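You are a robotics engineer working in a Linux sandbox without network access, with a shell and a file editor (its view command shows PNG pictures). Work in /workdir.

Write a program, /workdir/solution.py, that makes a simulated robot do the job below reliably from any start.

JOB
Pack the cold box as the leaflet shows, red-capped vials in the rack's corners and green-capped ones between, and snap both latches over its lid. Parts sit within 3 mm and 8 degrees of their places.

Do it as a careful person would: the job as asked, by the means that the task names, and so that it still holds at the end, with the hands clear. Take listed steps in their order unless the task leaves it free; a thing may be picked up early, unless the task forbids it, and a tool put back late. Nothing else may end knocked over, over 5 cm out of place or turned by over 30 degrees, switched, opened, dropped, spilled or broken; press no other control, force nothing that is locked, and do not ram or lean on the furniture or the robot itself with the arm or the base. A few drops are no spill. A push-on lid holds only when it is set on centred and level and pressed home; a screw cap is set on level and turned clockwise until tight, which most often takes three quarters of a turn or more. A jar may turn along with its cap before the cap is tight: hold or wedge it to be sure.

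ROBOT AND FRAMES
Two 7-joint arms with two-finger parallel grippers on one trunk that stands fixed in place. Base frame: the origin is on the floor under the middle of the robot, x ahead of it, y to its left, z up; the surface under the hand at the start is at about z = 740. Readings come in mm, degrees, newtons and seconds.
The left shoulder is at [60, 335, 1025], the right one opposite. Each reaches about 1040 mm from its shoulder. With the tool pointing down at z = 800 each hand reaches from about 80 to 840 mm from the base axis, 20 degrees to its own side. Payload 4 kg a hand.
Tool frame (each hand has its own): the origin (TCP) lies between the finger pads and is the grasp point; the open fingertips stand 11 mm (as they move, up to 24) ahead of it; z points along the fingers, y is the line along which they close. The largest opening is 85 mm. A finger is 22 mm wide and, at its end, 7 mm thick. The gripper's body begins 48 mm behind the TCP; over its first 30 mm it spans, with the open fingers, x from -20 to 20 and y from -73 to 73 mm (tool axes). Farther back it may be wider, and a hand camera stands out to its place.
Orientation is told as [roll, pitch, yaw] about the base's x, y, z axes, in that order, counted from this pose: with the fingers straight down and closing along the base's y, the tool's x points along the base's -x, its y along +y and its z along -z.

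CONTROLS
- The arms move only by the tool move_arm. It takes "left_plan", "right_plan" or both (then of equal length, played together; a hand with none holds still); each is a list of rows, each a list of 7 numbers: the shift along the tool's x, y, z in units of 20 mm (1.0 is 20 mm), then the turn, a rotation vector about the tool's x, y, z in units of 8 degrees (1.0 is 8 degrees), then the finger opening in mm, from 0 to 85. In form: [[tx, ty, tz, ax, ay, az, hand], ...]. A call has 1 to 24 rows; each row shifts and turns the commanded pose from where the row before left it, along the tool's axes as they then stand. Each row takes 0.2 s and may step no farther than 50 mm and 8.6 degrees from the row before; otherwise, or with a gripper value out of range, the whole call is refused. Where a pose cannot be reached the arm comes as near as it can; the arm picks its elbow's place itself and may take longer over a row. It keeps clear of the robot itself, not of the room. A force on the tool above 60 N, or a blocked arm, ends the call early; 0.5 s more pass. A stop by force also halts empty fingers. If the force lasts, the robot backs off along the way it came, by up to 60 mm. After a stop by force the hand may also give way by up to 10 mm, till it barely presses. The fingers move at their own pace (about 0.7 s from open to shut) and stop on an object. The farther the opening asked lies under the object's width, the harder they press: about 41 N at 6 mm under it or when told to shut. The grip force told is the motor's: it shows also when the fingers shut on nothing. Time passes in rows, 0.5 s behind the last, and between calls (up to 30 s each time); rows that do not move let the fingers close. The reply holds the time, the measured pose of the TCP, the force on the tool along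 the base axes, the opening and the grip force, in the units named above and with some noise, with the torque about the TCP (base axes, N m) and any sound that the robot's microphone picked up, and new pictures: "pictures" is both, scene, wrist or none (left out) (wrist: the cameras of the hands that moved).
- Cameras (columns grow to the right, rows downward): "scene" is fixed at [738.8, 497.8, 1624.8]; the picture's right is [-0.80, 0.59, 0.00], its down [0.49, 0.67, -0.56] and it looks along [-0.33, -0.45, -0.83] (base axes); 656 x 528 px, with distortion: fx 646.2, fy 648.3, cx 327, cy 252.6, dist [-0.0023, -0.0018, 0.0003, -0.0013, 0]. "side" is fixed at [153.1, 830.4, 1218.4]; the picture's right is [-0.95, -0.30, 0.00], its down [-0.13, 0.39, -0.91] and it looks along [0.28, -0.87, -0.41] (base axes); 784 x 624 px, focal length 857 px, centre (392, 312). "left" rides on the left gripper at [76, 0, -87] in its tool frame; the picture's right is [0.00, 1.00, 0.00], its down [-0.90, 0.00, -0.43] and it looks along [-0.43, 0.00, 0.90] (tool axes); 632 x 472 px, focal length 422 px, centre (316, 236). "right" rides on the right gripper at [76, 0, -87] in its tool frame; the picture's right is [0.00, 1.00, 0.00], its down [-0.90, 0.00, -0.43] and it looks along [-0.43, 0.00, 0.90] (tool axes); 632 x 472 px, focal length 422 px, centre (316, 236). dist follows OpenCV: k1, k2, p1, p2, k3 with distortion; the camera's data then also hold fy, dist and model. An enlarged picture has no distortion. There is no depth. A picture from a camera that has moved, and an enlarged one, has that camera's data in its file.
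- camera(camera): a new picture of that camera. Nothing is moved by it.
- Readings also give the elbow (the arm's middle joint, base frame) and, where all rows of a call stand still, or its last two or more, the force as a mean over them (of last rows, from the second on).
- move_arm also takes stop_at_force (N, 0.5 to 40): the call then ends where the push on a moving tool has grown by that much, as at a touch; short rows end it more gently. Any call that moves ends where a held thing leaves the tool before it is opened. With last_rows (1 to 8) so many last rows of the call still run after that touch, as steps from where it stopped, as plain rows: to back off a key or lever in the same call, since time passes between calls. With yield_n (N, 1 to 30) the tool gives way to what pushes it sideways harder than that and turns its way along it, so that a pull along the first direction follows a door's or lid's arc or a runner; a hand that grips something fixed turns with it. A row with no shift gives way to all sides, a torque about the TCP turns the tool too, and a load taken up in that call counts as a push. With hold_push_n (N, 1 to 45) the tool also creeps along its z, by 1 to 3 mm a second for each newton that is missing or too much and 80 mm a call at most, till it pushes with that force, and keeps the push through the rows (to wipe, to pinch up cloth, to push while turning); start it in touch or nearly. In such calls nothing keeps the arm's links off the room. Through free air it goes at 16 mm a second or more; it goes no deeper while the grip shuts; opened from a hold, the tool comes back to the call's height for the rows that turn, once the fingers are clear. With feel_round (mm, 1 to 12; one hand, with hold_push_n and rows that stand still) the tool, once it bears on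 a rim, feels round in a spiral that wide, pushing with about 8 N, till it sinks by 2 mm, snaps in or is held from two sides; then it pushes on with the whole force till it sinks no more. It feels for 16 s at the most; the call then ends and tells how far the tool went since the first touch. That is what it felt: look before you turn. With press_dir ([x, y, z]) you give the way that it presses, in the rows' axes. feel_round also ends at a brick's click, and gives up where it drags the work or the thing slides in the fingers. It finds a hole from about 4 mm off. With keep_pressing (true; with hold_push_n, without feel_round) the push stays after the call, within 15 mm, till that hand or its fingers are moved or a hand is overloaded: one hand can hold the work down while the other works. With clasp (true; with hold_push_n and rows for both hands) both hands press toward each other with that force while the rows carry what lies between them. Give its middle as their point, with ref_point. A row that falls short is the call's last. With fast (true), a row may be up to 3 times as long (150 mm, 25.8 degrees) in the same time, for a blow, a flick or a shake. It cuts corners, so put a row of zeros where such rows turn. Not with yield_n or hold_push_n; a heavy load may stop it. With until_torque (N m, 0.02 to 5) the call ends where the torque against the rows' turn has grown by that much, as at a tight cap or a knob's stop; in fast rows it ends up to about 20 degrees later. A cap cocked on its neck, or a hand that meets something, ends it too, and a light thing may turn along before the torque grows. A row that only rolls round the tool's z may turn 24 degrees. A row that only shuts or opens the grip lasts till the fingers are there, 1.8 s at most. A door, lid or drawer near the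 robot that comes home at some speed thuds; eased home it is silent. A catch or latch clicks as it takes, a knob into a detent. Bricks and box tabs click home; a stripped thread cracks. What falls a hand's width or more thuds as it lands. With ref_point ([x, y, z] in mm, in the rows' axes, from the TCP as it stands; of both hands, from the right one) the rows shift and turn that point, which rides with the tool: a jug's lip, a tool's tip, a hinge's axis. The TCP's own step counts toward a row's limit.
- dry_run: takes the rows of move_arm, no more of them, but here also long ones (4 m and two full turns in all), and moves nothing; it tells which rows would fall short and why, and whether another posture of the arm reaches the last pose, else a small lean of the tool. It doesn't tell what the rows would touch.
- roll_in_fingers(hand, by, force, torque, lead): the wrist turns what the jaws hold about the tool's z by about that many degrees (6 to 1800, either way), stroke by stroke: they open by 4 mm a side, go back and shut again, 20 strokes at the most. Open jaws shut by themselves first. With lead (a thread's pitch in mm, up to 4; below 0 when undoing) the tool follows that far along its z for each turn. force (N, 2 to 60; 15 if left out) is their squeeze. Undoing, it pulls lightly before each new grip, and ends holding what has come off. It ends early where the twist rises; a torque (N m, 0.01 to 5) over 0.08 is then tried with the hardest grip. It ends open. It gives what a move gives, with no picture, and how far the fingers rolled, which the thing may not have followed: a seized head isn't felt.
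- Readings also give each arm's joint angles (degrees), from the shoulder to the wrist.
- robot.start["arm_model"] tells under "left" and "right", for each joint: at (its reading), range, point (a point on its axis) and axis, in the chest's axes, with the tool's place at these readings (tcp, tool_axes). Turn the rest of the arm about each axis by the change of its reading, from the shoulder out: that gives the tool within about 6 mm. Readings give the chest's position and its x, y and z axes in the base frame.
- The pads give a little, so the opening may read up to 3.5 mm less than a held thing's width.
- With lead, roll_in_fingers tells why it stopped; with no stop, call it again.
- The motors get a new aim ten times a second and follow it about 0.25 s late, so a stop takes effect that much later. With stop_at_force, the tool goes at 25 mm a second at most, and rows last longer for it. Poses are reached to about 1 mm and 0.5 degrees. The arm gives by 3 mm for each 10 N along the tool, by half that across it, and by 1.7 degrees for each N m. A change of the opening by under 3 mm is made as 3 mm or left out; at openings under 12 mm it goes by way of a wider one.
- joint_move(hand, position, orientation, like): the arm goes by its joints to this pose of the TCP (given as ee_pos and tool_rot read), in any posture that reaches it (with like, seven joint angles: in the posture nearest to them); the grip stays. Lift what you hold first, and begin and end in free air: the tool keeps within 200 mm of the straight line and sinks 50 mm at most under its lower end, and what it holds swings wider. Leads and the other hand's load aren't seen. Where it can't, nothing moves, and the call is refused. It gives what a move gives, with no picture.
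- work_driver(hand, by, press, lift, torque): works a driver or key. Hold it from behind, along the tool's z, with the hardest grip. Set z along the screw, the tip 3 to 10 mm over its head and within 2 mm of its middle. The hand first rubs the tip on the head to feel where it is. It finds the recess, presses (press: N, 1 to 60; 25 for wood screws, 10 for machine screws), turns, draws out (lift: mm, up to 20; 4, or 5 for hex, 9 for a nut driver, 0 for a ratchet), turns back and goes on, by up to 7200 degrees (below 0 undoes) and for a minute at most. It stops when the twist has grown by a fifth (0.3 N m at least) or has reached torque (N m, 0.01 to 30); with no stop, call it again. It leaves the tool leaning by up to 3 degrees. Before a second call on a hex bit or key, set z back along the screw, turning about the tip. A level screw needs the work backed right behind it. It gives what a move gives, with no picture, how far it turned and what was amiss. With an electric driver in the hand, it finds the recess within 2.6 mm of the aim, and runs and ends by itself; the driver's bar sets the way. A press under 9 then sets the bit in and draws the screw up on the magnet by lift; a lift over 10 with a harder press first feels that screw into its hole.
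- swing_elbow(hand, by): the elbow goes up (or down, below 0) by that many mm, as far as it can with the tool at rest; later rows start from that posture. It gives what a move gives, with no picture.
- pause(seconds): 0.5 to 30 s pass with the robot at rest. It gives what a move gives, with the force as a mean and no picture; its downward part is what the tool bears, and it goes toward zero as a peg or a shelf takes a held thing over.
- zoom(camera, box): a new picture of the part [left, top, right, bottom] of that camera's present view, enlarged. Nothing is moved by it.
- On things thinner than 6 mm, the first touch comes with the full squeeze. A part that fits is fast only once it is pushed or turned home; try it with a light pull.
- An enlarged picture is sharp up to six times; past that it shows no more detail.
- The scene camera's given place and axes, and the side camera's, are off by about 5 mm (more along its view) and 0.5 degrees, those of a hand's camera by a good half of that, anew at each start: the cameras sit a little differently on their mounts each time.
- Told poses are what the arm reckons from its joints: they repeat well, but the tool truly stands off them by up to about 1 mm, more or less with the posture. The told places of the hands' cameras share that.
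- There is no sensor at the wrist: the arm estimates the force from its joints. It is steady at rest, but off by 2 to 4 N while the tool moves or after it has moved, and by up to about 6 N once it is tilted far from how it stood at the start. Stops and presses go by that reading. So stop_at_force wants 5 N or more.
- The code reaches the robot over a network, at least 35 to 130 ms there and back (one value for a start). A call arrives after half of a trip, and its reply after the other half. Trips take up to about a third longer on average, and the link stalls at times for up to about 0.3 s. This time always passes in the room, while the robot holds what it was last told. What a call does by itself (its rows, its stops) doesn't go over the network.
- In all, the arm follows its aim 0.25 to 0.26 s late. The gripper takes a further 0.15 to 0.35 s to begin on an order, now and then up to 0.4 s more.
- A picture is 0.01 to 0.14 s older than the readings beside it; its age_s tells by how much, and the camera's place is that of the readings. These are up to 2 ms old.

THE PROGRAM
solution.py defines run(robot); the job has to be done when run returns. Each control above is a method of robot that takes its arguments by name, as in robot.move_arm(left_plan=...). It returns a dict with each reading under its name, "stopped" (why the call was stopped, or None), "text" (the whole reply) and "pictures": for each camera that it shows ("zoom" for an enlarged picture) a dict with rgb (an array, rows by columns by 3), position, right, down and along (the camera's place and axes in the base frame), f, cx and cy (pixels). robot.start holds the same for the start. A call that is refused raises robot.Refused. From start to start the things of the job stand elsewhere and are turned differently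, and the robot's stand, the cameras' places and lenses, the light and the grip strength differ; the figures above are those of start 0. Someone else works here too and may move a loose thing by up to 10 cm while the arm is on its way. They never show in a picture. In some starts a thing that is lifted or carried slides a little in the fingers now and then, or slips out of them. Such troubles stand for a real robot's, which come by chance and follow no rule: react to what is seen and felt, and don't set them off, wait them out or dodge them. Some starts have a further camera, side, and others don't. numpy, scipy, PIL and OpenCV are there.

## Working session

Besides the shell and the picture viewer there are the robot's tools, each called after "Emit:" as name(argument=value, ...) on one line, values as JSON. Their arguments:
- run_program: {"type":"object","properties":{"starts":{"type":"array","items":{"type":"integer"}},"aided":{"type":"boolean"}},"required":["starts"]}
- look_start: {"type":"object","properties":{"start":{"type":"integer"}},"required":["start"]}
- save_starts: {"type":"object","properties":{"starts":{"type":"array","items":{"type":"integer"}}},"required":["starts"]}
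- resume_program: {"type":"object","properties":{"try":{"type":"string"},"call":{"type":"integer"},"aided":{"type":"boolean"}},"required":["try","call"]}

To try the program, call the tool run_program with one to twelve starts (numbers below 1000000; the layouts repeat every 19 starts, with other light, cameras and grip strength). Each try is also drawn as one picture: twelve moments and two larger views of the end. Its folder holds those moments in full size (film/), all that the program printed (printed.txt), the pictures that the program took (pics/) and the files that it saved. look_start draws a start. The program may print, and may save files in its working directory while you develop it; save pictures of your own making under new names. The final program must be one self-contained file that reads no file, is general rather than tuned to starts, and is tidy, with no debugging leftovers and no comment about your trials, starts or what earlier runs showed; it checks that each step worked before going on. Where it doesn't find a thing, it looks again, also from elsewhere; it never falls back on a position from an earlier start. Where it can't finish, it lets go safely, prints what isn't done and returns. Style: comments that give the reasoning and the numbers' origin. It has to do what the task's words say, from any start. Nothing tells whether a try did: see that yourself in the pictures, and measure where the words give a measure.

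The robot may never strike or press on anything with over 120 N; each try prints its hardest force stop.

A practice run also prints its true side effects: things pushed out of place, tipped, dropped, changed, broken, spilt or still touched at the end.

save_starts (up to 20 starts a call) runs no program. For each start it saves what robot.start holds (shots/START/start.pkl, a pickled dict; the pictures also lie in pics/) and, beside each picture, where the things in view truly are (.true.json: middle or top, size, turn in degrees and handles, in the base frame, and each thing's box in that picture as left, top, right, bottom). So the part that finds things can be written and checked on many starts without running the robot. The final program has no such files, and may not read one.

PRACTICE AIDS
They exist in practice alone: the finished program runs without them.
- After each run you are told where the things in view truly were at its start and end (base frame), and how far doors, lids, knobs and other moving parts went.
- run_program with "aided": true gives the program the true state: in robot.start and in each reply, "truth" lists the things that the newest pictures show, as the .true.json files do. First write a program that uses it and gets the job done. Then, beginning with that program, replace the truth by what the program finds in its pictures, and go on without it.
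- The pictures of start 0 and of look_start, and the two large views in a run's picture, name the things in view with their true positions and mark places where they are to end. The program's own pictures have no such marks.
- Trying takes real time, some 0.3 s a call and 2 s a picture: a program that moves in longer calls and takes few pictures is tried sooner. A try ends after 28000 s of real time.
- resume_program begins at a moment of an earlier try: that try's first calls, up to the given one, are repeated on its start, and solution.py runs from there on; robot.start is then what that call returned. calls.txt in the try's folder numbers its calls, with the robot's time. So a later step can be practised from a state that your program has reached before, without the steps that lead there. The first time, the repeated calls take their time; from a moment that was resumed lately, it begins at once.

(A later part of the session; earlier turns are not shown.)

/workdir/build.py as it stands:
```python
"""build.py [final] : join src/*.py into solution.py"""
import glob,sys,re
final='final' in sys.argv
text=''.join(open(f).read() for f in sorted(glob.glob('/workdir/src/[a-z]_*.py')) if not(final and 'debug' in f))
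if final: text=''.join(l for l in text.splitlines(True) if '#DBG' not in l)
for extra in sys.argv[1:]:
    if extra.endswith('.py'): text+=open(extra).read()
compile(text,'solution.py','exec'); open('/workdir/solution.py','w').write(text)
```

```bash
cd /workdir && cat src/c_vision.py src/d_arm.py
```

```text
# ---------------------------------------------------------------- seeing

def white_balance(rgb):
    """Gains that make the neutral things (table, liner, fingers) grey and the bright ones 0.8."""
    pixels = rgb[::3, ::3].reshape(-1, 3).astype(np.float32)
    gains = np.ones(3, np.float32)
    for limit in (0.3, 0.18, 0.1):
        top = (pixels * gains).max(1)
        neutral = (top - (pixels * gains).min(1) < limit * top) & (pixels.max(1) < 250) & (top > 25)
        if neutral.sum() > 50:
            gains = 1 / np.median(pixels[neutral] / pixels[neutral].mean(1, keepdims=True), axis=0)
    return gains * 0.8 / np.percentile(pixels.mean(1), 92)


class View:
    """A picture with its camera's pose (x right, y down, z along) and what stands in its way."""

    # Hue range and least saturation of each colour after white balance. The mat's hue is 190.
    HUES = {"red": (-14, 14, 0.3), "green": (115, 168, 0.28), "yellow": (32, 58, 0.4),
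            "blue": (207, 235, 0.42), "pale": (195, 212, 0.12)}

    def __init__(self, picture, pose, gains, tool=None, blocks=()):
        self.picture, self.pose, self.tool, self.blocks = picture, pose, tool, list(blocks)
        self.focal = np.array([picture["f"], picture.get("fy", picture["f"])])
        self.centre = np.array([picture["cx"], picture["cy"]]) - 0.5
        self.rgb = picture["rgb"].astype(np.float32) * np.float32(gains)
        self.channels = {}
        # The outlines are good to about half a plain pixel, so enlarged pictures count in coarser ones.
        self.coarse = max(1.0, picture["f"] / 860)
        self.gains = gains  #DBG

    @property
    def eye(self):
        return self.pose[:3, 3]

    def project(self, points):
        local = (points - self.eye) @ self.pose[:3, :3]
        return local[..., :2] / np.maximum(local[..., 2:], 1.0) * self.focal + self.centre

    def sees(self, points, blocks=(), border=2):
        pixels = self.project(points)
        inside = (pixels > border) & (pixels < np.array(self.rgb.shape[1::-1]) - 1 - border)
        return inside.all(-1) & ~hidden(self.eye, points, self.blocks + list(blocks))

    def channel(self, name):
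        if name not in self.channels:
            self.channels[name] = np.asarray(self.make_channel(name), np.float32)
        return self.channels[name]

    def make_channel(self, name):
        red, green, blue = self.rgb.transpose(2, 0, 1)
        if name == "hsv":
            return cv2.cvtColor(cv2.GaussianBlur(self.rgb, (0, 0), 0.7), cv2.COLOR_RGB2HSV)
        if name.endswith(" mask"):
            low, high, least = self.HUES[name.split()[0]]
            hue, saturation, value = self.channel("hsv").transpose(2, 0, 1)
            return ((hue - low) % 360 <= high - low) & (saturation > least) & (value > 0.15)
        if name == "icy":
            # The packs' light blue, which glare turns into cyan or white.
            return np.maximum(self.channel("pale mask"), self.picture["rgb"][..., 2] >= 248)
        if name == "pale":
            # A pack's top is the brightest such thing there is; other bright things count less.
            return blue * (0.6 + 0.4 * self.channel("icy"))
        if name == "white":
            return np.log(np.maximum(self.rgb.min(2), 0.1))
        grey = 0.3 * red + 0.59 * green + 0.11 * blue
        return {"bright": grey, "dark": -grey, "red": red - np.maximum(green, blue),
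                "green": green - np.maximum(red, blue), "yellow": (red + green) / 2 - blue, "blue": blue - red}[name]

    def find_edges(self, points, along, out, channel, reach):
        """Search `reach` pixels to each side of the points for the edge. Gives the edge's
        pixels, the direction across it, and whether there was one."""
        pixels = self.project(points)
        tangent = unit(self.project(points + 0.1 * along) - pixels)
        across = tangent[:, ::-1] * (-1, 1)
        across *= np.sign(np.sum(across * (self.project(points + 0.1 * out) - pixels), 1))[:, None]
        steps = np.arange(-reach - 1.25, reach + 1.3, 0.25)
        grid = (pixels[:, None, None] + steps[:, None, None] * across[:, None, None]
                + np.array([-1, 0, 1])[:, None] * tangent[:, None, None])

        def fall(image):
            profile = map_coordinates(image, [grid[..., 1], grid[..., 0]], order=1, mode="nearest").mean(2)
            return profile[:, :-6] - profile[:, 6:]

        if channel == "any":
            strength = np.sqrt(np.mean([fall(self.rgb[..., k]) ** 2 for k in range(3)], axis=0))
        else:
            strength = fall(self.channel(channel))
        steps, rows = steps[3:-3], np.arange(len(points))
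        best = np.clip((strength * np.exp(-0.5 * (steps / (1.2 * reach)) ** 2)).argmax(1), 2, len(steps) - 3)
        for _ in range(2):
            best = np.clip(best + np.sign(strength[rows, best + 1] - strength[rows, best - 1]).astype(int)
                           * (np.maximum(strength[rows, best + 1], strength[rows, best - 1]) > strength[rows, best]),
                           2, len(steps) - 3)
        before, peak, after = (strength[rows, best + k] for k in (-2, 0, 2))
        offset = steps[best] + 0.25 * (before - after) / np.minimum(before - 2 * peak + after, -1e-6)
        # Steps under 0.025 of white are grain.
        found = (peak > 0.025) & (peak >= before) & (peak >= after)
        return pixels + offset[:, None] * across, across, found


Sighting = namedtuple("Sighting", "view points pixels across found")


def sight(view, kind, pose, reach, blocks=(), edges=None):
    """Where the picture has the edges that the part would show at this pose; points in its frame."""
    eye = apply(inv(pose), view.eye)
    stem = kind.blocks(pose)[-1:] if kind.stem_hides else []
    by_channel = {}
    for edge in edges or kind.edges:
        ray = unit(edge.points - eye)
        first, second = np.sum(edge.face * ray, 1) < 0, np.sum(edge.other * ray, 1) < 0
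        if edge.crease:
            shown, out = first, edge.other
        else:
            out = unit(np.cross(edge.along, ray))
            shown, out = first != second, out * np.sign(np.sum(out * (edge.face + edge.other), 1))[:, None]
        by_channel.setdefault(edge.channel, []).append(np.c_[edge.points + edge.radius * out, edge.along, out][shown])
    parts = []
    for channel, samples in by_channel.items():
        samples = np.vstack(samples)
        world, on_stem = apply(pose, samples[:, :3]), samples[:, 2] > kind.solids[0][3] + 0.5
        samples = samples[view.sees(world, blocks) & (on_stem | ~hidden(view.eye, world, stem))]
        along, out = samples[:, 3:6] @ pose[:3, :3].T, samples[:, 6:] @ pose[:3, :3].T
        parts.append((samples[:, :3], *view.find_edges(apply(pose, samples[:, :3]), along, out, channel,
                                                       reach * view.coarse)))
    return Sighting(view, *(np.concatenate(column) for column in zip(*parts)))


def misses(sightings, pose):
    """In pixels, how far each edge that was found lies from the part's outline."""
    return np.concatenate([np.sum((s.view.project(apply(pose, s.points)) - s.pixels) * s.across, 1)[s.found]
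                           / s.view.coarse for s in sightings])


# quality: the share of the outline in view that has an edge within a pixel; seen: that many
# samples; doubt: how loosely they fix the level position, in mm for a pixel of noise.
Fit = namedtuple("Fit", "pose quality seen doubt")


def fit(kind, pose, views, leeway, reaches=(6, 3, 2), pivot=None, blocks=(), edges=None):
    """Move the part's outline onto the edges in the views. `leeway` tells how far the given
    pose may be off: three shifts and three turns, in the frame `pivot` (else the part's)."""
    pivot = pose if pivot is None else pivot
    relative, leeway, change = inv(pivot) @ pose, np.array(leeway, float), np.zeros(6)

    def posed(six):
        return pivot @ twist(six) @ relative

    for reach in reaches:
        sightings = [sight(view, kind, posed(change), reach, blocks, edges) for view in views]
        for _ in range(4):
            miss = misses(sightings, posed(change))
            slopes = np.array([misses(sightings, posed(change + 0.01 * d)) - miss for d in np.eye(6)]).T
            slopes *= leeway / 0.01
            weights = 1 / (1 + (miss / (reach / 4)) ** 2)
            spread = inv(slopes.T @ (slopes * weights[:, None]) + np.eye(6))
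            change -= leeway * (spread @ (slopes.T @ (miss * weights) + change / np.maximum(leeway, 1e-9)))
    seen = int(np.sum(abs(misses(sightings, posed(change))) < 1.0))
    result = Fit(posed(change), seen / max(1, sum(len(s.found) for s in sightings)), seen,
                 norm((leeway * np.sqrt(np.diag(spread)))[:2]))
    DBG.fit(kind, result, sightings)  #DBG
    return result


def level_leeway(kind, far, height=0.0):
    """For a part that stands upright: it may be `far` mm off, and turned to match."""
    return far, far, height, 0, 0, (far * 57 / kind.size if kind.period else 0)


def candidates(view, kind, ground, centre, span, blocks=(), most=6):
    """Poses at which the part's pattern shows, best first, on the level `ground` near `centre`."""
    channel, height, on, off = kind.pattern
    cell = 2.5 if kind is BOX else 1.25
    steps = np.arange(-span, span, cell)
    xs, ys = np.meshgrid(centre[0] + steps, centre[1] + steps)
    grid = np.stack([xs, ys, np.full_like(xs, ground + height)], -1)
    pixels = view.project(grid).astype(np.float32)
    valid = cv2.resize(view.sees(grid[::4, ::4], blocks).astype(np.float32), xs.shape)
    flat = cv2.remap(view.channel(channel), pixels[..., 0], pixels[..., 1], cv2.INTER_LINEAR) * valid
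    if channel.endswith("mask") and flat.sum() * cell ** 2 < 40:
        return []
    half = int(min(kind.size + 12, 46 if kind in (COVER, LID) else 115) / cell)
    kx, ky = np.meshgrid(*[np.arange(-half, half + 1) * cell] * 2)

    def mean(region, yaw):
        c, s = math.cos(math.radians(yaw)), math.sin(math.radians(yaw))
        kernel = region(c * kx + s * ky, c * ky - s * kx).astype(np.float32)
        total, share = (cv2.filter2D(image, -1, kernel / kernel.sum(), borderType=cv2.BORDER_CONSTANT)
                        for image in (flat, valid))
        return np.where(share > 0.55, total / np.maximum(share, 0.55), np.nan)

    # The patterns of cover and lid are round; their turn is found from their sides afterwards.
    yaws = [0] if kind in (COVER, LID) or not kind.period else np.arange(-kind.period / 2, kind.period / 2, 7.5)
    scores = np.nan_to_num([mean(on, yaw) - mean(off, yaw) for yaw in yaws])
    score, found = scores.max(0), []
    while len(found) < most and score.max() > (0.4 if channel.endswith("mask") else 0.06):
        row, column = np.unravel_index(score.argmax(), score.shape)
        pose = shift(xs[row, column], ys[row, column], ground) @ turn(Z, yaws[scores[:, row, column].argmax()])
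        found.append(square_up(view, kind, pose, blocks) if kind in (COVER, LID) else pose)
        score[np.hypot(xs - pose[0, 3], ys - pose[1, 3]) < max(18, 0.4 * kind.size)] = 0
    return found


def square_up(view, kind, pose, blocks):
    """Turn a square part about its middle to where its sides meet the most edges."""
    half, _, _, top = kind.solids[0]
    sides = np.vstack([edge.points for edge in rectangle(half, half, top - 1)])
    poses = [pose @ turn(Z, yaw) for yaw in np.arange(-45, 45, 1.0)]
    points = np.array([apply(p, sides) for p in poses])
    pixels = view.project(points)
    smooth = cv2.GaussianBlur(view.rgb, (0, 0), 2)
    slope = np.sqrt(sum(cv2.Sobel(smooth, -1, *d) ** 2 for d in ((1, 0), (0, 1))).sum(2))
    values = map_coordinates(np.sqrt(slope), [pixels[..., 1], pixels[..., 0]], order=1)
    return poses[int((values * view.sees(points, blocks)).sum(1).argmax())]


def share_of(view, mask, points, blocks=()):
    """The share of the points in view that show a colour."""
    pixels = view.project(points)[view.sees(points, blocks)]
    return map_coordinates(view.channel(mask), pixels.T[::-1], order=1).sum() / max(1, len(pixels))


def detect(view, kind, ground, centre, span=260, blocks=(), doubt=2.0):
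    """The parts of a kind that stand in view: patterns that their outline confirms, best first."""
    whole = sum(len(edge.points) for edge in kind.edges if edge.crease or edge.face[0, 2] > 0)
    found = []
    for pose in candidates(view, kind, ground, centre, span, blocks, 2 * kind.count + 2):
        result = fit(kind, pose, [view], level_leeway(kind, 8, 6 if kind is BOX else 1.5), (7, 4, 2), blocks=blocks)
        if result.quality > 0.6 and result.seen > (0.6 if kind is BOX else 0.25) * whole and result.doubt < doubt and (
                kind is not PACK or share_of(view, "icy", apply(result.pose, PACK_BODY), blocks) > 0.3):
            found.append(result)
    distinct = []
    for result in sorted(found, key=lambda f: -f.quality):
        if all(apart(result.pose, other.pose) > 14 for other in distinct):
            distinct.append(result)
    return distinct[:kind.count]


# ---------------------------------------------------------------- one arm

# The hand camera's nominal place in the tool frame: 25.5 degrees off the fingers' direction.
NOMINAL_MOUNT = shift(76, 0, -87) @ turn(Y, -25.5) @ turn(Z, 90)


class Dropped(Trouble):
    """The fingers no longer hold the part."""


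class Arm:
    def __init__(self, robot, name):
        self.robot, self.name = robot, name
        self.side = 1 if name == "left" else -1
        self.shoulder = np.array([60, 335 * self.side, 1025.0])
        self.mount = NOMINAL_MOUNT
        self.gains = white_balance(robot.start["pictures"][name]["rgb"])
        self.box = None         # the box's pose as this arm reckons it; the arms differ by a mm or two
        self.order = 85.0       # the opening last asked for
        self.holding = None     # the kind of part in the fingers
        self.held = None        # its pose in the tool frame
        self.heard = []
        self.read(robot.start)

    @property
    def load(self):
        """The pose of the part in the fingers."""
        return self.pose @ self.held

    def read(self, reply):
        roll, pitch, yaw = reply[self.name + "_tool_rot"]
        self.pose = shift(*reply[self.name + "_ee_pos"]) @ turn(Z, yaw) @ turn(Y, pitch) @ turn(X, roll) @ FINGERS_DOWN
        self.opening = reply[self.name + "_opening"]
        self.elbow = np.array(reply[self.name + "_elbow"], float)
        self.joints = np.round(reply[self.name + "_joint angles"])  #DBG
        with open("joints.txt", "a") as f: print(reply["t"], self.name, *self.pose[:3, 3].round(), round(yaw_of(self.pose)), *self.elbow.round(), *self.joints, file=f)  #DBG
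        self.force = np.array(reply[self.name + "_contact_force"], float)
        DBG.t = reply["t"]  #DBG

    def to_wrist(self, pose):
        """From the shoulder to the wrist, which lies 310 mm behind the TCP."""
        return apply(pose, (0, 0, -310)) - self.shoulder

    def heading(self, pose):
        return math.degrees(math.atan2(*self.to_wrist(pose)[1::-1]))

    def yaw(self, pose):
        """The pose's yaw, counted without passing the last joint's stop. With the elbow up,
        that stop is where the camera's side faces the shoulder."""
        return self.heading(pose) + (yaw_of(pose) - self.heading(pose)) % 360

    def reaches(self, pose):
        """By the arm's model the wrist can be 243 to 735 mm from the shoulder."""
        return 255 < norm(self.to_wrist(pose)) < 725 and 20 < self.yaw(pose) - self.heading(pose) < 340

    def take_posture(self):
        """The arms start in various postures. Go up, and into the one with the elbow on top."""
        self.move(shift(z=1130 - self.pose[2, 3]) @ self.pose)
        try:
            self.read(self.robot.joint_move(hand=self.name, position=[470, 335 * self.side, 1130],
                                            orientation=[0, 0, 90 * self.side], like=[0, 15, 0, 75, 0, 90, 90]))
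        except self.robot.Refused as refusal:
            raise Trouble(f"the {self.name} arm could not take its posture: {refusal}")

    def raise_elbow(self):
        """The elbow drifts as the hand turns; far to the side it could meet the room."""
        sideways = (self.elbow - self.shoulder) @ unit(np.cross(Z, self.to_wrist(self.pose)))
        if abs(sideways) > 70:
            self.read(self.robot.swing_elbow(hand=self.name, by=200))
            DBG.log("elbow", self.name, round(sideways), round((self.elbow - self.shoulder) @ unit(np.cross(Z, self.to_wrist(self.pose)))), self.joints)  #DBG

    def between(self, start, goal, step):
        """Poses a row apart: a straight line, turning the way the wrist can go."""
        yaws = self.yaw(start), self.yaw(goal)
        first, last = (turn(Z, -yaw) @ shift(*-pose[:3, 3]) @ pose for yaw, pose in zip(yaws, (start, goal)))
        lean, way = untwist(inv(first) @ last)[3:], goal[:3, 3] - start[:3, 3]
        count = max(1, math.ceil(norm(way) / step), math.ceil((abs(yaws[1] - yaws[0]) + norm(lean)) / 8.2))
        return [shift(*(start[:3, 3] + way * t)) @ turn(Z, yaws[0] + (yaws[1] - yaws[0]) * t) @ first @ turn(lean, t)
                for t in np.arange(1, count + 1) / count]

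    def rows(self, poses):
        steps = [untwist(inv(a) @ b) for a, b in zip([self.pose] + poses, poses)]
        return [[*map(float, step / (20, 20, 20, 8, 8, 8)), float(self.order)] for step in steps]

    def send(self, rows, **options):
        reply = self.robot.move_arm(**{self.name + "_plan": rows}, **options)
        DBG.calls = getattr(DBG, "calls", 0) + 1  #DBG
        self.read(reply)
        if reply["stopped"] or "sound" in reply["text"] or "heard" in reply["text"]: DBG.log("STOP", reply["stopped"], [l for l in reply["text"].split("\n") if "sound" in l or "heard" in l], self.pose[:3, 3], self.force, self.opening)  #DBG
        self.heard += [line for line in reply["text"].split("\n") if line.startswith("heard")]
        if self.holding and self.opening < self.holding.width - 5:
            kind, self.holding = self.holding, None
            raise Dropped(f"the {kind.name} left the fingers")
        return reply

    def move(self, *goals, step=40.0, touch=None):
        """Go through the poses. With `touch` (N) a contact ends it; gives whether it got there."""
        poses = []
        for goal in goals:
            # The arm follows 0.25 s late; a row's rest keeps it from cutting a corner.
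            poses += poses[-1:] + self.between(poses[-1] if poses else self.pose, goal, step)
        for first in range(0, len(poses), 24):
            stopped = self.send(self.rows(poses[first:first + 24]), **({"stop_at_force": touch} if touch else {}))["stopped"]
            if stopped and self.holding:
                self.rest(3)    # if the part has left, the fingers need this long to show it
            if stopped and touch:
                return False
            if stopped:
                raise Trouble(f"the {self.name} arm was stopped: {stopped}")
        error = untwist(inv(self.pose) @ goals[-1])
        if not touch and (norm(error[:3]) > 8 or norm(error[3:]) > 4):
            error = untwist(inv(self.rest()) @ goals[-1])
            if norm(error[:3]) > 8 or norm(error[3:]) > 4:
                DBG.log("SHORT", error, goals[-1][:3, 3], self.joints)  #DBG
                raise Trouble(f"the {self.name} arm fell short of its aim")
        return True

    def rest(self, rows=1):
        self.send(self.rows([self.pose] * rows))
        return self.pose

    def grip(self, opening):
        self.order = opening
        self.rest()

    def travel(self, goal, clear):
        """Go to the goal, crossing over with the TCP no lower than `clear`."""
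        goals = [shift(z=max(0.0, clear - pose[2, 3])) @ pose for pose in (self.pose, goal)] + [goal]
        self.move(*[g for g, before in zip(goals, [self.pose] + goals) if g is goal or norm(g - before) > 0.01],
                  step=30 if self.holding else 45)
        self.raise_elbow()

    def settle(self, goal, point, tolerance=0.3):
        """Bring a point of the tool frame to where it would be at the goal. The joints stick
        and jump by about 0.5 mm, but the reading shows it, so correct until it is near enough."""
        for attempt in range(10):
            miss = apply(goal, point) - apply(self.pose, point)
            askew = norm(untwist(inv(self.pose) @ goal)[3:]) > 0.45 + 0.03 * attempt
            if norm(miss[:2]) < tolerance + 0.02 * attempt and abs(miss[2]) < 0.8 and not askew:
                break
            self.move(goal if askew else shift(*(0.8 * miss)) @ self.pose)
        DBG.log("settled", attempt, miss, untwist(inv(self.pose) @ goal)[3:])  #DBG

    def view_of(self, picture):
        return View(picture, self.pose @ self.mount, self.gains, self.pose, finger_blocks(self.pose, self.opening, 1.5))

    def look(self):
        """A picture after a row's rest, so that it agrees with the reading."""
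        return self.view_of(self.send(self.rows([self.pose]), pictures="wrist")["pictures"][self.name])

    def look_closer(self, view, points):
        """An enlarged picture of the points, from where the view was taken."""
        pixels, size = view.project(points), np.array(view.rgb.shape[1::-1])
        half = np.clip(np.max((pixels.max(0) - pixels.min(0)) / 2 / size), 0.085, 0.5) * size
        middle = np.clip((pixels.max(0) + pixels.min(0)) / 2, half, size - half)
        corners = [int(v) for v in np.r_[middle - half, middle + half]]
        DBG.calls += 1  #DBG
        return self.view_of(self.robot.zoom(camera=self.name, box=corners)["pictures"]["zoom"])

    def pose_to_see(self, point, yaw, lean, distance):
        """The pose that shows the point in the free part of the picture, above the fingers."""
        tool = hand(yaw, lean)
        ray = tool[:3, :3] @ (-0.3, 0, 0.954)
        return shift(*(point - distance * ray - apply(tool, NOMINAL_MOUNT[:3, 3]))) @ tool
```

```bash
cd /workdir && cat src/e_job.py
```

```text
# ---------------------------------------------------------------- the job

# How a part is held: the hand's lean, and how far the pads stand off the part's axis to that side.
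Hold = namedtuple("Hold", "lean offset")
UPRIGHT = Hold(0, 0)
# Where a part goes. base: the packed part that carries it (None: the box); seat: its pose on that;
# short: how far above the seat it is let go. Its way narrows at gaps: each has a height above the
# seat, the play to each side there, and how far to keep outward.
Place = namedtuple("Place", "base seat gaps short")
Gap = namedtuple("Gap", "height play aside", defaults=(0,))


def grasp_pose(kind, pose, yaw, hold):
    return (shift(*pose[:3, 3]) @ turn(Z, yaw) @ shift(hold.offset, 0, kind.tips) @ hand(0, hold.lean)
            @ shift(z=-fingertip(kind.width)))


class Job:
    def __init__(self, robot):
        self.robot = robot
        self.left, self.right = Arm(robot, "left"), Arm(robot, "right")
        self.box = None
        self.loose = {kind: [] for kind in PARTS}      # where the parts on the table were last seen
        self.packed = {kind: [] for kind in PARTS}     # poses in the box's frame

    # ------------------------------------------------------------ finding the box

    def above(self, below=25.0):
        """The TCP's height at which what hangs that far below it clears the box by 22 mm."""
        return self.box[2, 3] + RIM + 22 + below

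    def park(self, arm):
        """Off to the arm's own side, where it sees that half of the mat and is out of the other's way."""
        goal = shift(np.clip(self.box[0, 3] - 70, 380, 520), self.box[1, 3] + 330 * arm.side, 1060) @ hand(90 * arm.side)
        if norm(goal[:3, 3] - arm.pose[:3, 3]) > 20:
            arm.travel(goal, self.above())

    def use(self, arm):
        self.park(self.right if arm is self.left else self.left)
        return arm

    def find_box(self):
        """Roughly, from the fixed cameras or, failing that, by sweeping the left hand over the table."""
        ground = 748.0      # the table at about 740 and its mat; calibration measures it

        def views():
            for name in ("scene", "side"):
                if name in self.robot.start["pictures"]:
                    picture = self.robot.start["pictures"][name]
                    pose = shift(*picture["position"])
                    pose[:3, :3] = np.array([picture[axis] for axis in ("right", "down", "along")]).T
                    yield View(picture, pose, white_balance(picture["rgb"]))
            for x, y in ((520, 60), (480, -60), (380, 200), (560, 200), (380, 0)):
                self.left.move(shift(x, y, 1130) @ hand(90, 15))
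                yield self.left.look()

        for view in views():
            for found in detect(view, BOX, ground, (520, 0), 420, doubt=4):
                DBG.snap("box"); DBG.log("box", found.pose[:3, 3], yaw_of(found.pose), found[1:])  #DBG
                self.box = shift(*found.pose[:2, 3], ground) @ turn(Z, wrap(yaw_of(found.pose), 90))
                return
        raise Trouble("the cold box was not found")

    def calibrate(self, arm):
        """Find the camera's true mount and the box's pose from four views of the liner's rim.
        The leans all bring the wrist toward the shoulder, so a far box stays in reach. The
        steps aside tell a rolled camera from a turned box."""
        self.use(arm)
        for _ in range(3):
            views, poses = [], []
            for yaw, lean, distance, aside in ((90, 12, 270, 45), (10, -12, 240, 0), (90, 0, 235, -45), (180, 15, 235, 0)):
                goal = arm.pose_to_see(apply(self.box, (0, 0, LINER)), yaw * arm.side, lean, distance)
                arm.travel(goal @ shift(y=-aside * arm.side), self.above())
                if not views:
                    arm.gains = white_balance(arm.look().picture["rgb"])
                view = arm.look()
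                DBG.keep("cal", view)  #DBG
                for found in detect(view, BOX, self.box[2, 3], self.box[:2, 3], 260):
                    pose = found.pose @ turn(Z, wrap(yaw_of(found.pose), 90) - yaw_of(found.pose))
                    self.box = shift(*pose[:2, 3], self.box[2, 3]) @ turn(Z, yaw_of(pose))
                    views.append(view)
                    poses.append(fit(BOX, pose, [view], (3, 3, 3, 1, 1, 1), (2,)).pose)
            if len(views) == 4 and self.solve_mount(arm, views, poses):
                return
        raise Trouble(f"the {arm.name} camera could not be calibrated")

    def solve_mount(self, arm, views, poses):
        """The unknowns are the mount, the box's pose and each view's own small error, every one
        in units of how far it is expected to be off."""
        sightings = [sight(view, BOX, pose, 2) for view, pose in zip(views, poses)]

        def solution(p):
            return (NOMINAL_MOUNT @ twist(p[:6] * (3, 3, 3, 0.3, 0.3, 0.3)),
                    self.box @ shift(*(20 * p[6:9])) @ turn(Z, 5 * p[9]))

        def residuals(p):
            mount, box = solution(p)
            for view, error in zip(views, p[10:].reshape(-1, 6)):
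                view.pose = view.tool @ twist(error * (0.25, 0.25, 0.25, 0.05, 0.05, 0.05)) @ mount
            # An edge is found to 0.4 pixels; one that is much farther off is some other edge.
            return np.r_[np.arcsinh(misses(sightings, box) / 0.4), p]

        solved = least_squares(residuals, np.zeros(10 + 6 * len(views)), method="lm", max_nfev=400)
        DBG.log("mount", arm.name, untwist(inv(NOMINAL_MOUNT) @ solution(solved.x)[0]).round(2).tolist(), "own", abs(solved.x[10:]).max().round(1), np.percentile(abs(solved.fun), [50, 90]).round(2).tolist(), solution(solved.x)[1][:3, 3], round(yaw_of(solution(solved.x)[1]), 2))  #DBG
        # Views that disagree mean that the box was moved between them.
        if abs(solved.x[10:]).max() > 5 or np.percentile(abs(solved.fun), 90) > 1.8:
            return False
        arm.mount, arm.box = solution(solved.x)
        self.box = arm.box
        return True

    def refit_box(self, arm, view, blocks=()):
        """Update the box's pose from a view; gives whether the box is in it where it was thought to be."""
        found = fit(BOX, arm.box, [view], level_leeway(BOX, 2, 1), (5, 2), blocks=blocks)
        DBG.snap("box"); DBG.log("box refit", untwist(inv(arm.box) @ found.pose)[[0, 1, 2, 5]].round(2).tolist(), np.round(found[1:], 2).tolist())  #DBG
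        if found.quality < 0.7 or found.seen < 20:
            return False
        arm.box = self.box = found.pose
        return True

    # ------------------------------------------------------------ finding the parts

    def note_parts(self, view, kinds=PARTS):
        """Bring the list of loose parts up to date with a view; gives those seen in it."""
        blocks, seen = BOX.blocks(self.box), {}
        middle = view.eye + view.pose[:3, 2] * (self.box[2, 3] - view.eye[2]) / view.pose[2, 2]
        span = min(380, 0.9 * (view.eye[2] - self.box[2, 3]))
        for kind in kinds:
            wanted = kind.count - len(self.packed[kind])
            seen[kind] = [f.pose for f in detect(view, kind, self.box[2, 3], middle, span, blocks)] if wanted else []
            # A part that this view doesn't show is still an obstacle, unless it has turned up elsewhere.
            rest = [pose for pose in self.loose[kind] if all(apart(pose, new) > 14 for new in seen[kind])]
            rest.sort(key=lambda pose: bool(view.sees(apply(pose, [(0, 0, kind.height)]), blocks, 20)[0]))
            self.loose[kind] = (seen[kind] + rest)[:wanted]
        return seen

    def look_down_on(self, arm, point, distance):
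        """A view from straight above the point, in whichever way the arm can get there."""
        for lean in (15, 5, -5):
            for yaw in (90, 45, 135, 0, 180):
                goal = arm.pose_to_see(point, yaw * arm.side, lean, distance)
                if arm.reaches(goal):
                    arm.travel(goal, self.above())
                    return arm.look()
        raise Trouble(f"the {arm.name} arm cannot look at {np.round(point[:2])}")

    def survey(self, arm):
        for x, y in ((-120, 110), (-50, 290)):
            view = self.look_down_on(arm, apply(self.box, (x, y * arm.side, 0)), 390)
            self.note_parts(view)
            DBG.keep("survey", view)  #DBG
        DBG.log("survey", {k.name: [(*p[:3, 3].round().tolist(), round(yaw_of(p))) for p in v] for k, v in self.loose.items()})  #DBG

    def locate(self, arm, kind, choose):
        """Look at the part that `choose` takes from those known; gives its pose."""
        for attempt in range(4):
            if attempt or not self.loose[kind]:
                self.survey(arm)
            if self.loose[kind]:
                known = choose(self.loose[kind])
                view = self.look_down_on(arm, known[:3, 3], 270)
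                DBG.keep("look", view, kind=kind.name)  #DBG
                seen = [pose for pose in self.note_parts(view)[kind] if apart(pose, known) < 60]
                if seen:
                    return min(seen, key=lambda pose: apart(pose, known)), view
        raise Trouble(f"no {kind.name} was found")

    # ------------------------------------------------------------ taking a part

    def clearance(self, kind, pose, grasp):
        """How far the open gripper stays from everything but the part, on its way down."""
        points = apply(grasp, gripper_points(kind.width + 12))
        things = [(BOX, self.box), (LEAFLET, self.box @ LEAFLET_AT)]
        things += [(k, p) for k in PARTS for p in self.loose[k] if k is not kind or apart(p, pose) > 14]
        return min(k.distance(p, points) for k, p in things)

    def best_grasp(self, arm, kind, pose, holds):
        """The hand's yaw and hold with the most room; of those with 12 mm, the one nearest to its present yaw."""
        yaws = yaw_of(pose) + np.array([0, 180]) if kind is PACK else np.arange(0, 360, 15)
        options = []
        for hold in holds:
            for yaw in yaws:
                grasp = grasp_pose(kind, pose, yaw, hold)
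                in_sight = not hidden((grasp @ arm.mount)[:3, 3], apply(pose, Z * [[kind.height]]), BOX.blocks(self.box, 9))[0]
                if in_sight and arm.reaches(grasp) and arm.reaches(shift(z=130) @ grasp):
                    room = self.clearance(kind, pose, grasp)
                    options.append((min(room, 12) - abs(arm.yaw(grasp) - arm.yaw(arm.pose)) / 60, room, yaw, hold))
        if not options or max(options)[1] < 0:
            raise Trouble(f"there is no room to take the {kind.name}")
        DBG.log("grasp", kind.name, pose[:3, 3], round(yaw_of(pose), 1), max(options)[1:])  #DBG
        return max(options)[2:]

    def take(self, arm, kind, holds, choose):
        """Find a part and close the fingers on it. Gives the hold."""
        for _ in range(5):
            pose, first = self.locate(arm, kind, choose)
            yaw, hold = self.best_grasp(arm, kind, pose, holds)
            arm.order = kind.width + 12
            # Someone may move it while the arm is on its way: look again from just above and from beside it.
            views, blocks = [first], BOX.blocks(self.box)
            for rise in (kind.height - kind.tips + 22, 0):
                goal = shift(z=rise) @ grasp_pose(kind, pose, yaw, hold)
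                if rise:
                    arm.travel(goal, self.above())
                elif not arm.move(goal, step=5, touch=10):
                    break
                views.append(arm.look())
                found = fit(kind, pose, views[-1:], level_leeway(kind, 2), blocks=blocks)
                DBG.snap("pick"); DBG.log("pick", rise, found.pose[:3, 3], round(yaw_of(found.pose), 1), np.round(found[1:], 2).tolist())  #DBG
                DBG.keep("pick", views[-1], kind=kind.name, item=found.pose)  #DBG
                if found.quality < 0.5 or apart(found.pose, pose) > 5:
                    break
                pose = fit(kind, found.pose, views, level_leeway(kind, 2, 3), (3, 2), blocks=blocks).pose
                DBG.log("   all", pose[:3, 3], round(yaw_of(pose), 1))  #DBG
            else:
                arm.settle(grasp_pose(kind, pose, yaw, hold), (0, 0, fingertip(kind.width)), 0.7)
                arm.grip(0)
                DBG.log("closed", arm.opening, arm.force)  #DBG
                if abs(arm.opening - kind.width) < 4:
                    self.loose[kind] = [p for p in self.loose[kind] if apart(p, pose) > 14]
                    # Closing has brought the part to the middle between the pads; it still stands upright.
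                    held = inv(arm.pose) @ pose
                    arm.holding, arm.held = kind, shift(y=-apply(held, (0, 0, kind.tips + 3))[1]) @ held
                    view = arm.look()
                    found = fit(kind, arm.load, [view], level_leeway(kind, 1), (4, 2), blocks=blocks)
                    DBG.snap("closed"); DBG.log("grasped", untwist(inv(arm.load) @ found.pose), np.round(found[1:], 2).tolist())  #DBG
                    arm.held = inv(arm.pose) @ found.pose
                    self.keep(arm, view, "grasped")  #DBG
                    return hold
                arm.grip(kind.width + 12)
            arm.move(shift(z=self.above() - arm.pose[2, 3]) @ arm.pose)
        raise Trouble(f"the {kind.name} could not be taken")

    def lift(self, arm):
        """Raise the part above the box; one that lies under an open latch is drawn out first."""
        goals = [shift(z=12) @ arm.pose]
        if arm.holding in (COVER, LID):
            outline = apply(arm.load, np.vstack([edge.points for edge in rectangle(*arm.holding.solids[0][:2], 0)]))
            away = self.box[:3, 1] * np.sign(apply(inv(self.box), arm.load[:3, 3])[1])
            way = next(d for d in range(0, 120, 4) if BOX.distance(self.box, outline + d * away) > 8)
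            goals += [shift(*(way * away)) @ goals[0]] * (way > 0)
        arm.move(*goals, step=8)
        arm.move(shift(z=self.above(0) - arm.load[2, 3]) @ arm.pose, step=25)

    def keep(self, arm, view, tag):  #DBG
        DBG.keep(tag, view, kind=arm.holding and arm.holding.name, held=arm.held, box=arm.box, packed={k.name: v for k, v in self.packed.items()})  #DBG

    # ------------------------------------------------------------ putting it in

    def contents(self, arm, but=None):
        """Blocks for what hides things inside the box: its walls and what is packed."""
        blocks = [block(arm.box @ turn(Z, yaw), (63.5, 83), (-83, 83), (0, RIM)) for yaw in range(0, 360, 90)]
        return blocks + [b for kind in PARTS if kind is not but for pose in self.packed[kind]
                         for b in kind.blocks(arm.box @ pose)]

    def check_load(self, arm, view):
        """See how the part lies in the fingers now. Between the pads it can slide two ways and
        turn two ways. The pose known so far is kept unless another fits clearly better."""
        kind, blocks = arm.holding, self.contents(arm)
        if kind in CLOSE_UP:
            view = arm.look_closer(view, apply(arm.load, [(x, y, z) for x in (-18, 18) for y in (-18, 18) for z in (-4, 40)]))
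            self.keep(arm, view, "zoom")  #DBG
        pads = arm.pose @ shift(z=fingertip(kind.width) - 4)
        upright = pads[:3, :3].T @ arm.load[:3, 2]
        pads = pads @ turn(Y, math.degrees(math.atan2(upright[0], upright[2])))
        leeway = (3, 0.4, 3, 0.5, 4, 4 if kind.period else 0)
        options = dict(pivot=pads, blocks=blocks, edges=CLOSE_UP.get(kind))
        best = still = fit(kind, arm.load, [view], np.zeros(6), (2,), **options)
        for x, tip in ((0, 0), (-3, 0), (3, 0), (0, -7), (0, 7), (-3, -7), (3, 7), (3, -7), (-3, 7)):
            if best.quality > 0.85:
                break
            found = fit(kind, pads @ shift(x) @ turn(Y, tip) @ inv(pads) @ arm.load, [view], leeway, (8, 4, 2), **options)
            if found.quality > max(0.6, best.quality + 0.12 * (best is still)):
                best = found
                DBG.snap("slid")  #DBG
        if best is still: fit(kind, arm.load, [view], np.zeros(6), (2,), **options); DBG.snap("load")  #DBG
        DBG.log("load", round(still.quality, 2), *([] if best is still else ["SLID", untwist(inv(arm.load) @ best.pose), np.round(best[1:], 2).tolist()]), arm.opening)  #DBG
        arm.held = inv(arm.pose) @ best.pose

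    def measure_base(self, arm, kind, view):
        """The rack and the cover have play in the box, so their holes and ring are measured anew."""
        found = fit(kind, arm.box @ self.packed[kind][0], [view], level_leeway(kind, 0.7, 0.3), (5, 3, 2),
                    blocks=self.contents(arm, kind) + arm.holding.blocks(arm.load),
                    edges=COVER.edges[:2] if kind is COVER else None)
        DBG.snap("base"); DBG.log("base", untwist(inv(arm.box) @ found.pose)[[0, 1, 2, 5]].round(2).tolist(), np.round(found[1:], 2).tolist())  #DBG
        if found.quality > 0.6:
            self.packed[kind][0] = inv(arm.box) @ found.pose

    def seat_of(self, arm, place, yaw):
        """Where the held part belongs, turned so that the hand comes nearest to this yaw."""
        seat = arm.box @ (self.packed[place.base][0] if place.base else np.eye(4)) @ place.seat
        lacking, period = wrap(yaw - yaw_of(seat @ inv(arm.held))), arm.holding.period
        return seat @ turn(Z, lacking - wrap(lacking, period) if period else lacking)

    def lower(self, arm, place, seat):
        """Let the part down to its seat, lining it up 3 mm above each narrow gap; gives whether it got there."""
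        for gap in place.gaps:
            outward = arm.box[:3, :3] @ place.seat[:3, 0]
            goal = shift(*(gap.aside * outward + (gap.height + 3) * Z)) @ seat @ inv(arm.held)
            if not arm.move(goal, step=5, touch=8):
                return False
            arm.settle(goal, arm.held[:3, 3], gap.play / 2)
        arm.move(shift(z=seat[2, 3] + place.short - arm.load[2, 3]) @ arm.pose, step=3, touch=7)
        DBG.log("lowered", untwist(inv(seat) @ arm.load), arm.force)  #DBG
        return arm.load[2, 3] - seat[2, 3] < place.short + 3

    def let_go(self, arm):
        kind, arm.holding = arm.holding, None
        arm.grip(kind.width + 4.5)
        arm.move(shift(z=15) @ arm.pose, shift(z=max(30, self.above() - arm.pose[2, 3])) @ arm.pose, step=25)

    def put(self, arm, place, yaw):
        kind = arm.holding
        self.lift(arm)
        for _ in range(3):
            seat = self.seat_of(arm, place, yaw)
            hover = shift(z=self.above(0) - seat[2, 3]) @ seat @ inv(arm.held)
            arm.travel(hover, hover[2, 3])
            view = arm.look()
            self.keep(arm, view, "hover")  #DBG
            self.check_load(arm, view)
            # Cover and lid hide the box; it was measured just before they were taken.
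            if kind not in (COVER, LID):
                self.refit_box(arm, view, kind.blocks(arm.load))
            if place.base:
                self.measure_base(arm, place.base, view)
            seat = self.seat_of(arm, place, yaw)
            if self.lower(arm, place, seat):
                self.let_go(arm)
                view = arm.look()
                self.keep(arm, view, "placed")  #DBG
                found = fit(kind, seat, [view], level_leeway(kind, 1, 2), (5, 3, 2), blocks=self.contents(arm))
                DBG.snap("placed"); DBG.log("placed", untwist(inv(seat) @ found.pose), np.round(found[1:], 2).tolist())  #DBG
                self.packed[kind].append(inv(arm.box) @ seat)
                return
            self.keep(arm, arm.look(), "blocked")  #DBG
            arm.move(shift(z=hover[2, 3] - arm.pose[2, 3]) @ arm.pose, step=15)
        raise Trouble(f"the {kind.name} did not go in")

    def pack(self, arm, kind, place, holds, choose=lambda poses: poses[0]):
        """Take a part and put it in its place. `holds` gives the hand's yaw there for each way to hold it."""
        self.use(arm)
        for _ in range(3):
            try:
                if kind in (COVER, LID):
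                    arm.travel(arm.pose_to_see(apply(arm.box, (0, 0, LINER)), holds[UPRIGHT], 0, 225), self.above())
                    self.refit_box(arm, arm.look())
                hold = self.take(arm, kind, holds, choose)
                return self.put(arm, place, holds[hold])
            except Dropped:
                DBG.log("DROPPED", kind.name, arm.pose[:3, 3], apply(inv(arm.box), arm.load[:3, 3]))  #DBG
                self.keep(arm, arm.look(), "dropped"); self.robot.camera(camera="scene")  #DBG
                arm.move(shift(z=max(10, self.above() - arm.pose[2, 3])) @ arm.pose, step=25)
                arm.grip(60)
                self.keep(arm, self.look_down_on(arm, np.r_[arm.pose[:2, 3], self.box[2, 3]], 300), "dropped")  #DBG
        raise Trouble(f"the {kind.name} kept slipping")

    # ------------------------------------------------------------ the steps

    def holds_for(self, arm, outward, lean, offset):
        """The two ways to lean toward the box's middle over a place that lies in the direction `outward`."""
        outward += yaw_of(self.box)
        ways = {Hold(lean, offset): outward + 180, Hold(-lean, -offset): outward}
        middle = shift(*self.box[:2, 3], self.above())
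        return {hold: yaw for hold, yaw in ways.items() if 25 < (yaw - arm.heading(middle)) % 360 < 335}

    def pack_coolant(self):
        # Keep off the wall at the rim; past the ribs, keep to it, since it can only guide.
        gaps = Gap(RIM - FLOOR, 2.5, -2), Gap(POSTS - FLOOR, 1.2, -0.3), Gap(GUIDES - FLOOR, 0.9, 0.2)
        for outward in (90, 0, 180, 270):
            self.pack(self.left, PACK, Place(None, turn(Z, outward) @ shift(SLOT, 0, FLOOR), gaps, 0),
                      self.holds_for(self.left, outward, 8, 4),
                      lambda poses: min(poses, key=lambda pose: norm(pose[:3, 3] - self.left.shoulder)))

    def pack_rack(self):
        gaps = Gap(PACK.height, 3), Gap(GUIDES - FLOOR, 0.8)
        self.pack(self.left, RACK, Place(None, shift(z=FLOOR), gaps, 0), {UPRIGHT: 90})

    def pack_vials(self, arm, kind, directions, lean, offset):
        for outward in directions:
            x, y = PITCH * np.round(turn(Z, outward - yaw_of(self.packed[RACK][0]))[:2, 0])
            self.pack(arm, kind, Place(RACK, shift(x, y, HOLE_FLOOR), (Gap(RACK_TOP - HOLE_FLOOR, 0.5),), 5),
                      self.holds_for(arm, outward, lean, offset),
                      lambda poses: max(poses, key=lambda pose: apart(pose, self.box)))

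    def pack_cover(self):
        self.pack(self.left, COVER, Place(None, shift(z=POSTS), (Gap(RIM - POSTS, 1),), -0.5), {UPRIGHT: 90})

    def pack_logger(self):
        self.pack(self.right, LOGGER, Place(COVER, shift(z=PLATE), (Gap(RING_TOP - PLATE, 0.5),), -0.5), {UPRIGHT: -90})

    def pack_lid(self):
        self.pack(self.right, LID, Place(None, shift(z=RIM - PLUG), (Gap(PLUG, 0.8),), -1), {UPRIGHT: -90})

    def snap_latch(self, arm):
        """Swing the latch on the arm's side up with shut fingers; past 75 degrees it snaps over by itself."""
        def corner_at(outward, up, lean=65):
            # The fingers point at the box, 25 degrees down; this is their upper front corner.
            return arm.box @ shift(0, arm.side * outward, up) @ hand(90 * arm.side, lean) @ shift(-11, 0, -fingertip(0))

        def toward(angle):
            return np.array([math.cos(math.radians(angle)), math.sin(math.radians(angle))])

        self.use(arm)
        arm.order = 0.0
        # The lip rides 10 mm behind that corner, on its own arc: pushed straight up it would jam.
        arc = [HINGE + LIP * toward(a) - 10 * toward(max(a, 25)) for a in np.linspace(-56, 84, 15)]
        for _ in range(3):
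            # Lean over by stages, so that the elbow is kept up.
            for lean in (15, 40, 65):
                arm.travel(corner_at(165, 165, lean), self.above(0))
            view = arm.look()
            found = fit(LID, arm.box @ self.packed[LID][0], [view], level_leeway(LID, 3, 0.5), (8, 4, 2))
            DBG.snap("lid"); DBG.log("lid", untwist(inv(arm.box @ self.packed[LID][0]) @ found.pose), np.round(found[1:], 2).tolist()); self.keep(arm, view, "latch")  #DBG
            if found.quality > 0.6:
                arm.box = self.box = found.pose @ inv(self.packed[LID][0])
            arm.heard = []
            if arm.move(corner_at(152, 41), corner_at(105, 41), step=8, touch=15):
                arm.send(arm.rows([corner_at(*point) for point in arc]), stop_at_force=20)
                DBG.log("latch", apply(inv(arm.box) @ arm.pose, (11, 0, 24.5)), arm.force, arm.heard)  #DBG
            _, outward, up = apply(inv(arm.box) @ arm.pose, (11, 0, fingertip(0)))
            arm.move(corner_at(155, up), corner_at(155, 150), step=15)
            view = arm.look()
            self.keep(arm, view, "latched")  #DBG
            if any("click" in sound for sound in arm.heard):
                return
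        raise Trouble(f"the {arm.name} latch did not snap")

    def work(self):
        for arm in (self.right, self.left):
            arm.take_posture()
        self.find_box()
        for arm in (self.right, self.left):
            self.calibrate(arm)
            self.survey(arm)
        self.pack_coolant()
        self.pack_rack()
        self.pack_vials(self.right, RED, (45, 135, 225, 315), 15, 5)
        self.pack_vials(self.left, GREEN, (0, 90, 180, 270), 8, 0)
        self.pack_cover()
        self.pack_logger()
        self.pack_lid()
        for arm in (self.right, self.left):
            self.snap_latch(arm)
        self.park(self.left)


def run(robot):
    try:
        Job(robot).work()
    except Trouble as trouble:
        print("Not done:", trouble)
```

```bash
cd /workdir && cat src/z_debug.py dev/lib.py dev/x_mess.py dev/x_latch.py; python3 build.py; ls runs | tail -50; ls dev
```

```text
class _Dbg:
    last = None
    n = 0
    def fit(self, kind, result, sightings): self.last = (kind, result, sightings)
    def draw(self, size=None):
        kind, result, sightings = self.last
        s = sightings[-1]; im = s.view.picture["rgb"]; uv = s.view.project(apply(result.pose, s.points))
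        if len(uv) == 0: return cv2.resize(im, (400, 400))
        c = (uv.min(0) + uv.max(0)) / 2; k = 200 / (abs(uv - c).max() * 1.25 + 12)
        im = cv2.warpAffine(im, np.array([[k, 0, 200 - k * c[0]], [0, k, 200 - k * c[1]]]), (400, 400), flags=cv2.INTER_CUBIC)
        good = s.found & (abs(np.sum((uv - s.pixels) * s.across, 1)) < s.view.coarse)
        for p, g in zip((uv - c) * k + 200, good):
            cv2.circle(im, (int(round(p[0])), int(round(p[1]))), 1, (0, 255, 0) if g else (255, 0, 255), -1)
        return im
    def snap(self, tag):
        im = self.draw(); self.n += 1
        cv2.putText(im, f"{self.n} {tag} q{self.last[1].quality:.2f}", (3, 14), 0, .5, (255, 255, 0), 1)
        cv2.imwrite(f"fit{self.n:03d}.jpg", im[..., ::-1])
    def keep(self, tag, view, **more):
        import pickle
        self.k = getattr(self, "k", 0) + 1
        pic = dict(view.picture); pic["rgb"] = cv2.imencode(".png", pic["rgb"])[1]
        pickle.dump(dict(pic=pic, pose=view.pose, tool=view.tool, blocks=view.blocks, gains=view.gains, **more), open(f"v{self.k:03d}_{tag}.pkl", "wb"))
    def log(self, *a):
        np.set_printoptions(precision=1, suppress=True, linewidth=200)
        with open("log.txt", "a") as f: print(f"[{getattr(self, 'calls', 0)} {getattr(self, 't', 0):.0f}s]", *a, file=f)
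DBG = _Dbg()
import glob,pickle,json,sys,time
sys.path.insert(0,'/workdir/dev')
for _f in sorted(glob.glob('/workdir/src/[a-z]_*.py')): exec(compile(open(_f).read(),_f,'exec'))
from mont import mont
np.set_printoptions(precision=2,suppress=True,linewidth=200)
def told(pic):
    T=np.eye(4); U,_,Vt=np.linalg.svd(np.array([pic['right'],pic['down'],pic['along']]).T); T[:3,:3]=U@Vt; T[:3,3]=pic['position']; return T
def kept(f):
    d=pickle.load(open(f,'rb')); d['pic']['rgb']=cv2.imdecode(d['pic']['rgb'],1)
    return View(d['pic'],d['pose'],d['gains'],d['tool'],d['blocks']),d

def run(robot):
    import pickle
    rng = np.random.default_rng(int(robot.start["pictures"]["left"]["rgb"].sum()))
    first = int(rng.choice([0, 0, 1, 2, 3, 4, 5, 6, 8, 9, 11, 13, 13]))
    job = Job(robot); state = dict(n=0, drops=0)
    plain_put = Job.put
    def shots(arm, point, tag):
        for yaw in (10, 110, 210):
            for lean in (3, 15, -8):
                goal = arm.pose_to_see(point, yaw * arm.side + (0 if arm.side > 0 else 0), lean, 290)
                if arm.reaches(goal):
                    arm.travel(goal, job.above())
                    reply = arm.send(arm.rows([arm.pose]), pictures="wrist")
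                    DBG.keep(tag, arm.view_of(reply["pictures"][arm.name]), truth=reply.get("truth"), point=point, box=arm.box,
                             packed={k.name: v for k, v in job.packed.items()}, loose={k.name: v for k, v in job.loose.items()})
                    break
        return reply.get("truth")
    def put(self, arm, place, yaw):
        state["n"] += 1
        if state["n"] <= first: return plain_put(self, arm, place, yaw)
        kind = arm.holding
        self.lift(arm)
        seat = self.seat_of(arm, place, yaw)
        hover = shift(z=self.above(0) - seat[2, 3]) @ seat @ inv(arm.held)
        rows = arm.rows(arm.between(arm.pose, hover, 30))[:23]
        i = int(len(rows) * rng.choice([rng.uniform(0.1, 0.9), rng.uniform(0.75, 1.0)]))
        rows = (rows + [[0.0] * 7] * 3)[:i + 3]
        for r in rows[i:]: r[6] = float(kind.width + 10)
        arm.holding = None; arm.order = 85.0
        arm.send(rows[:24]); arm.rest(8)
        where = arm.load[:3, 3].copy(); where[2] = self.box[2, 3] + 30
        tag = f"mess{state['drops']}_{kind.name.split()[-1]}"
        DBG.log("let fall", kind.name, apply(inv(arm.box), arm.load[:3, 3]))
        truth = shots(arm, where, tag)
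        things = truth["things"] if isinstance(truth, dict) else truth
        DBG.log([(t["name"], t["centre"], t["tilt"]) for t in things if t.get("tilt", 0) > 3])
        state["drops"] += 1
        if state["drops"] >= 4 or kind is LID: raise Trouble("enough")
        if kind in (RACK, COVER): self.packed[kind].append(place.seat)
    Job.put = put
    plain_note = Job.note_parts
    try: job.work()
    except Trouble as t: print(first, t)

def run(robot):
    import pickle
    robot.start.setdefault("pictures", {})
    for n in ("left", "right"): robot.start["pictures"][n] = robot.camera(camera=n)["pictures"][n]
    job = Job(robot)
    job.box = shift(525.3, 16.1, 748) @ turn(Z, 1.0)
    job.right.mount = NOMINAL_MOUNT @ twist([1.3,1.98,-0.01,0.34,-0.22,0.44])
    job.left.mount = NOMINAL_MOUNT @ twist([-0.27,0.56,-3.65,0.33,-0.12,0.31])
    arms = job.left, job.right
    for a in arms: a.box = job.box; a.order = 0
    def at(a, y, z):
        # the fingers' upper front corner at (y, z) in the box's frame
        return a.box @ shift(0, a.side * y, z) @ hand(90 * a.side, 65) @ shift(-11, 0, -24.5)
    def both(points, **opt):
        r = robot.move_arm(**{a.name + "_plan": a.rows([at(a, *p) for p in points]) for a in arms}, **opt)
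        for a in arms: a.read(r)
        DBG.log(np.round(points[-1], 1), r["stopped"], *[(apply(inv(a.box) @ a.pose, (11, 0, 24.5)), a.force) for a in arms], [l for l in r["text"].split("\n") if "sound" in l or "hear" in l or "click" in l])
        return r
    for a in arms:
        a.move(at(a, 175, 190), step=30)
        a.move(at(a, 165, 110), step=20)
        DBG.keep("latch", a.look(), box=a.box)
    r = both([(165, 90), (160, 70), (155, 55), (150, 48)], pictures="both")
    print(list(r.keys()))
    both([(140, 47), (130, 46), (120, 46), (116, 46)], pictures="both")
    H = np.array([87, 88.5])
    for th in range(-34, 26, 15):
        c, s = math.cos(math.radians(th)), math.sin(math.radians(th))
        tip = H + 49 * np.array([c, s]) + 3 * np.array([s, -c])
        both([tuple(tip - 10 * np.array([0.906, 0.423]))], pictures="both" if th in (-4,) else None) if th in (-4,) else both([tuple(tip - 10 * np.array([0.906, 0.423]))])
    for th in (25, 40, 55, 65, 72, 76, 79, 82, 85, 88, 90, 92, 94):
        c, s = math.cos(math.radians(th)), math.sin(math.radians(th))
        p = H + 39 * np.array([c, s]) + 3 * np.array([s, -c])
        r = both([tuple(p)], **({"pictures": "both"} if th in (55, 76, 90) else {}))
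        if max(abs(a.force[1]) for a in arms) > 40: break
    both([(100, 128), (115, 130), (135, 135), (150, 140)], pictures="both")
    for a in arms: DBG.keep("closed", a.look(), box=a.box)
002_start0
003_start0
004_start0
005_start0
006_start0
008_start0
009_start0
010_start0
011_start0
012_start0
013_start1
013_start2
013_start3
013_start4
013_start5
013_start6
014_start10
014_start2
014_start3
014_start4
014_start5
014_start6
014_start7
014_start8
015_start11
015_start12
015_start13
015_start14
015_start15
015_start16
015_start17
015_start18
015_start19
015_start20
015_start21
015_start9
016_start0
016_start10
016_start11
016_start13
016_start16
016_start2
016_start20
016_start3
016_start5
016_start7
016_start8
016_start9
017_start7
base.py
cal0.py
cols.py
fit_pack.py
fit_vial.py
lib.py
m0.pkl
meas.py
mont.py
t_cal.py
t_load.py
t_prof.py
test_box.py
test_det.py
tri.py
vis.py
x_latch.py
x_latch2.py
x_mess.py
x_prof.py
```

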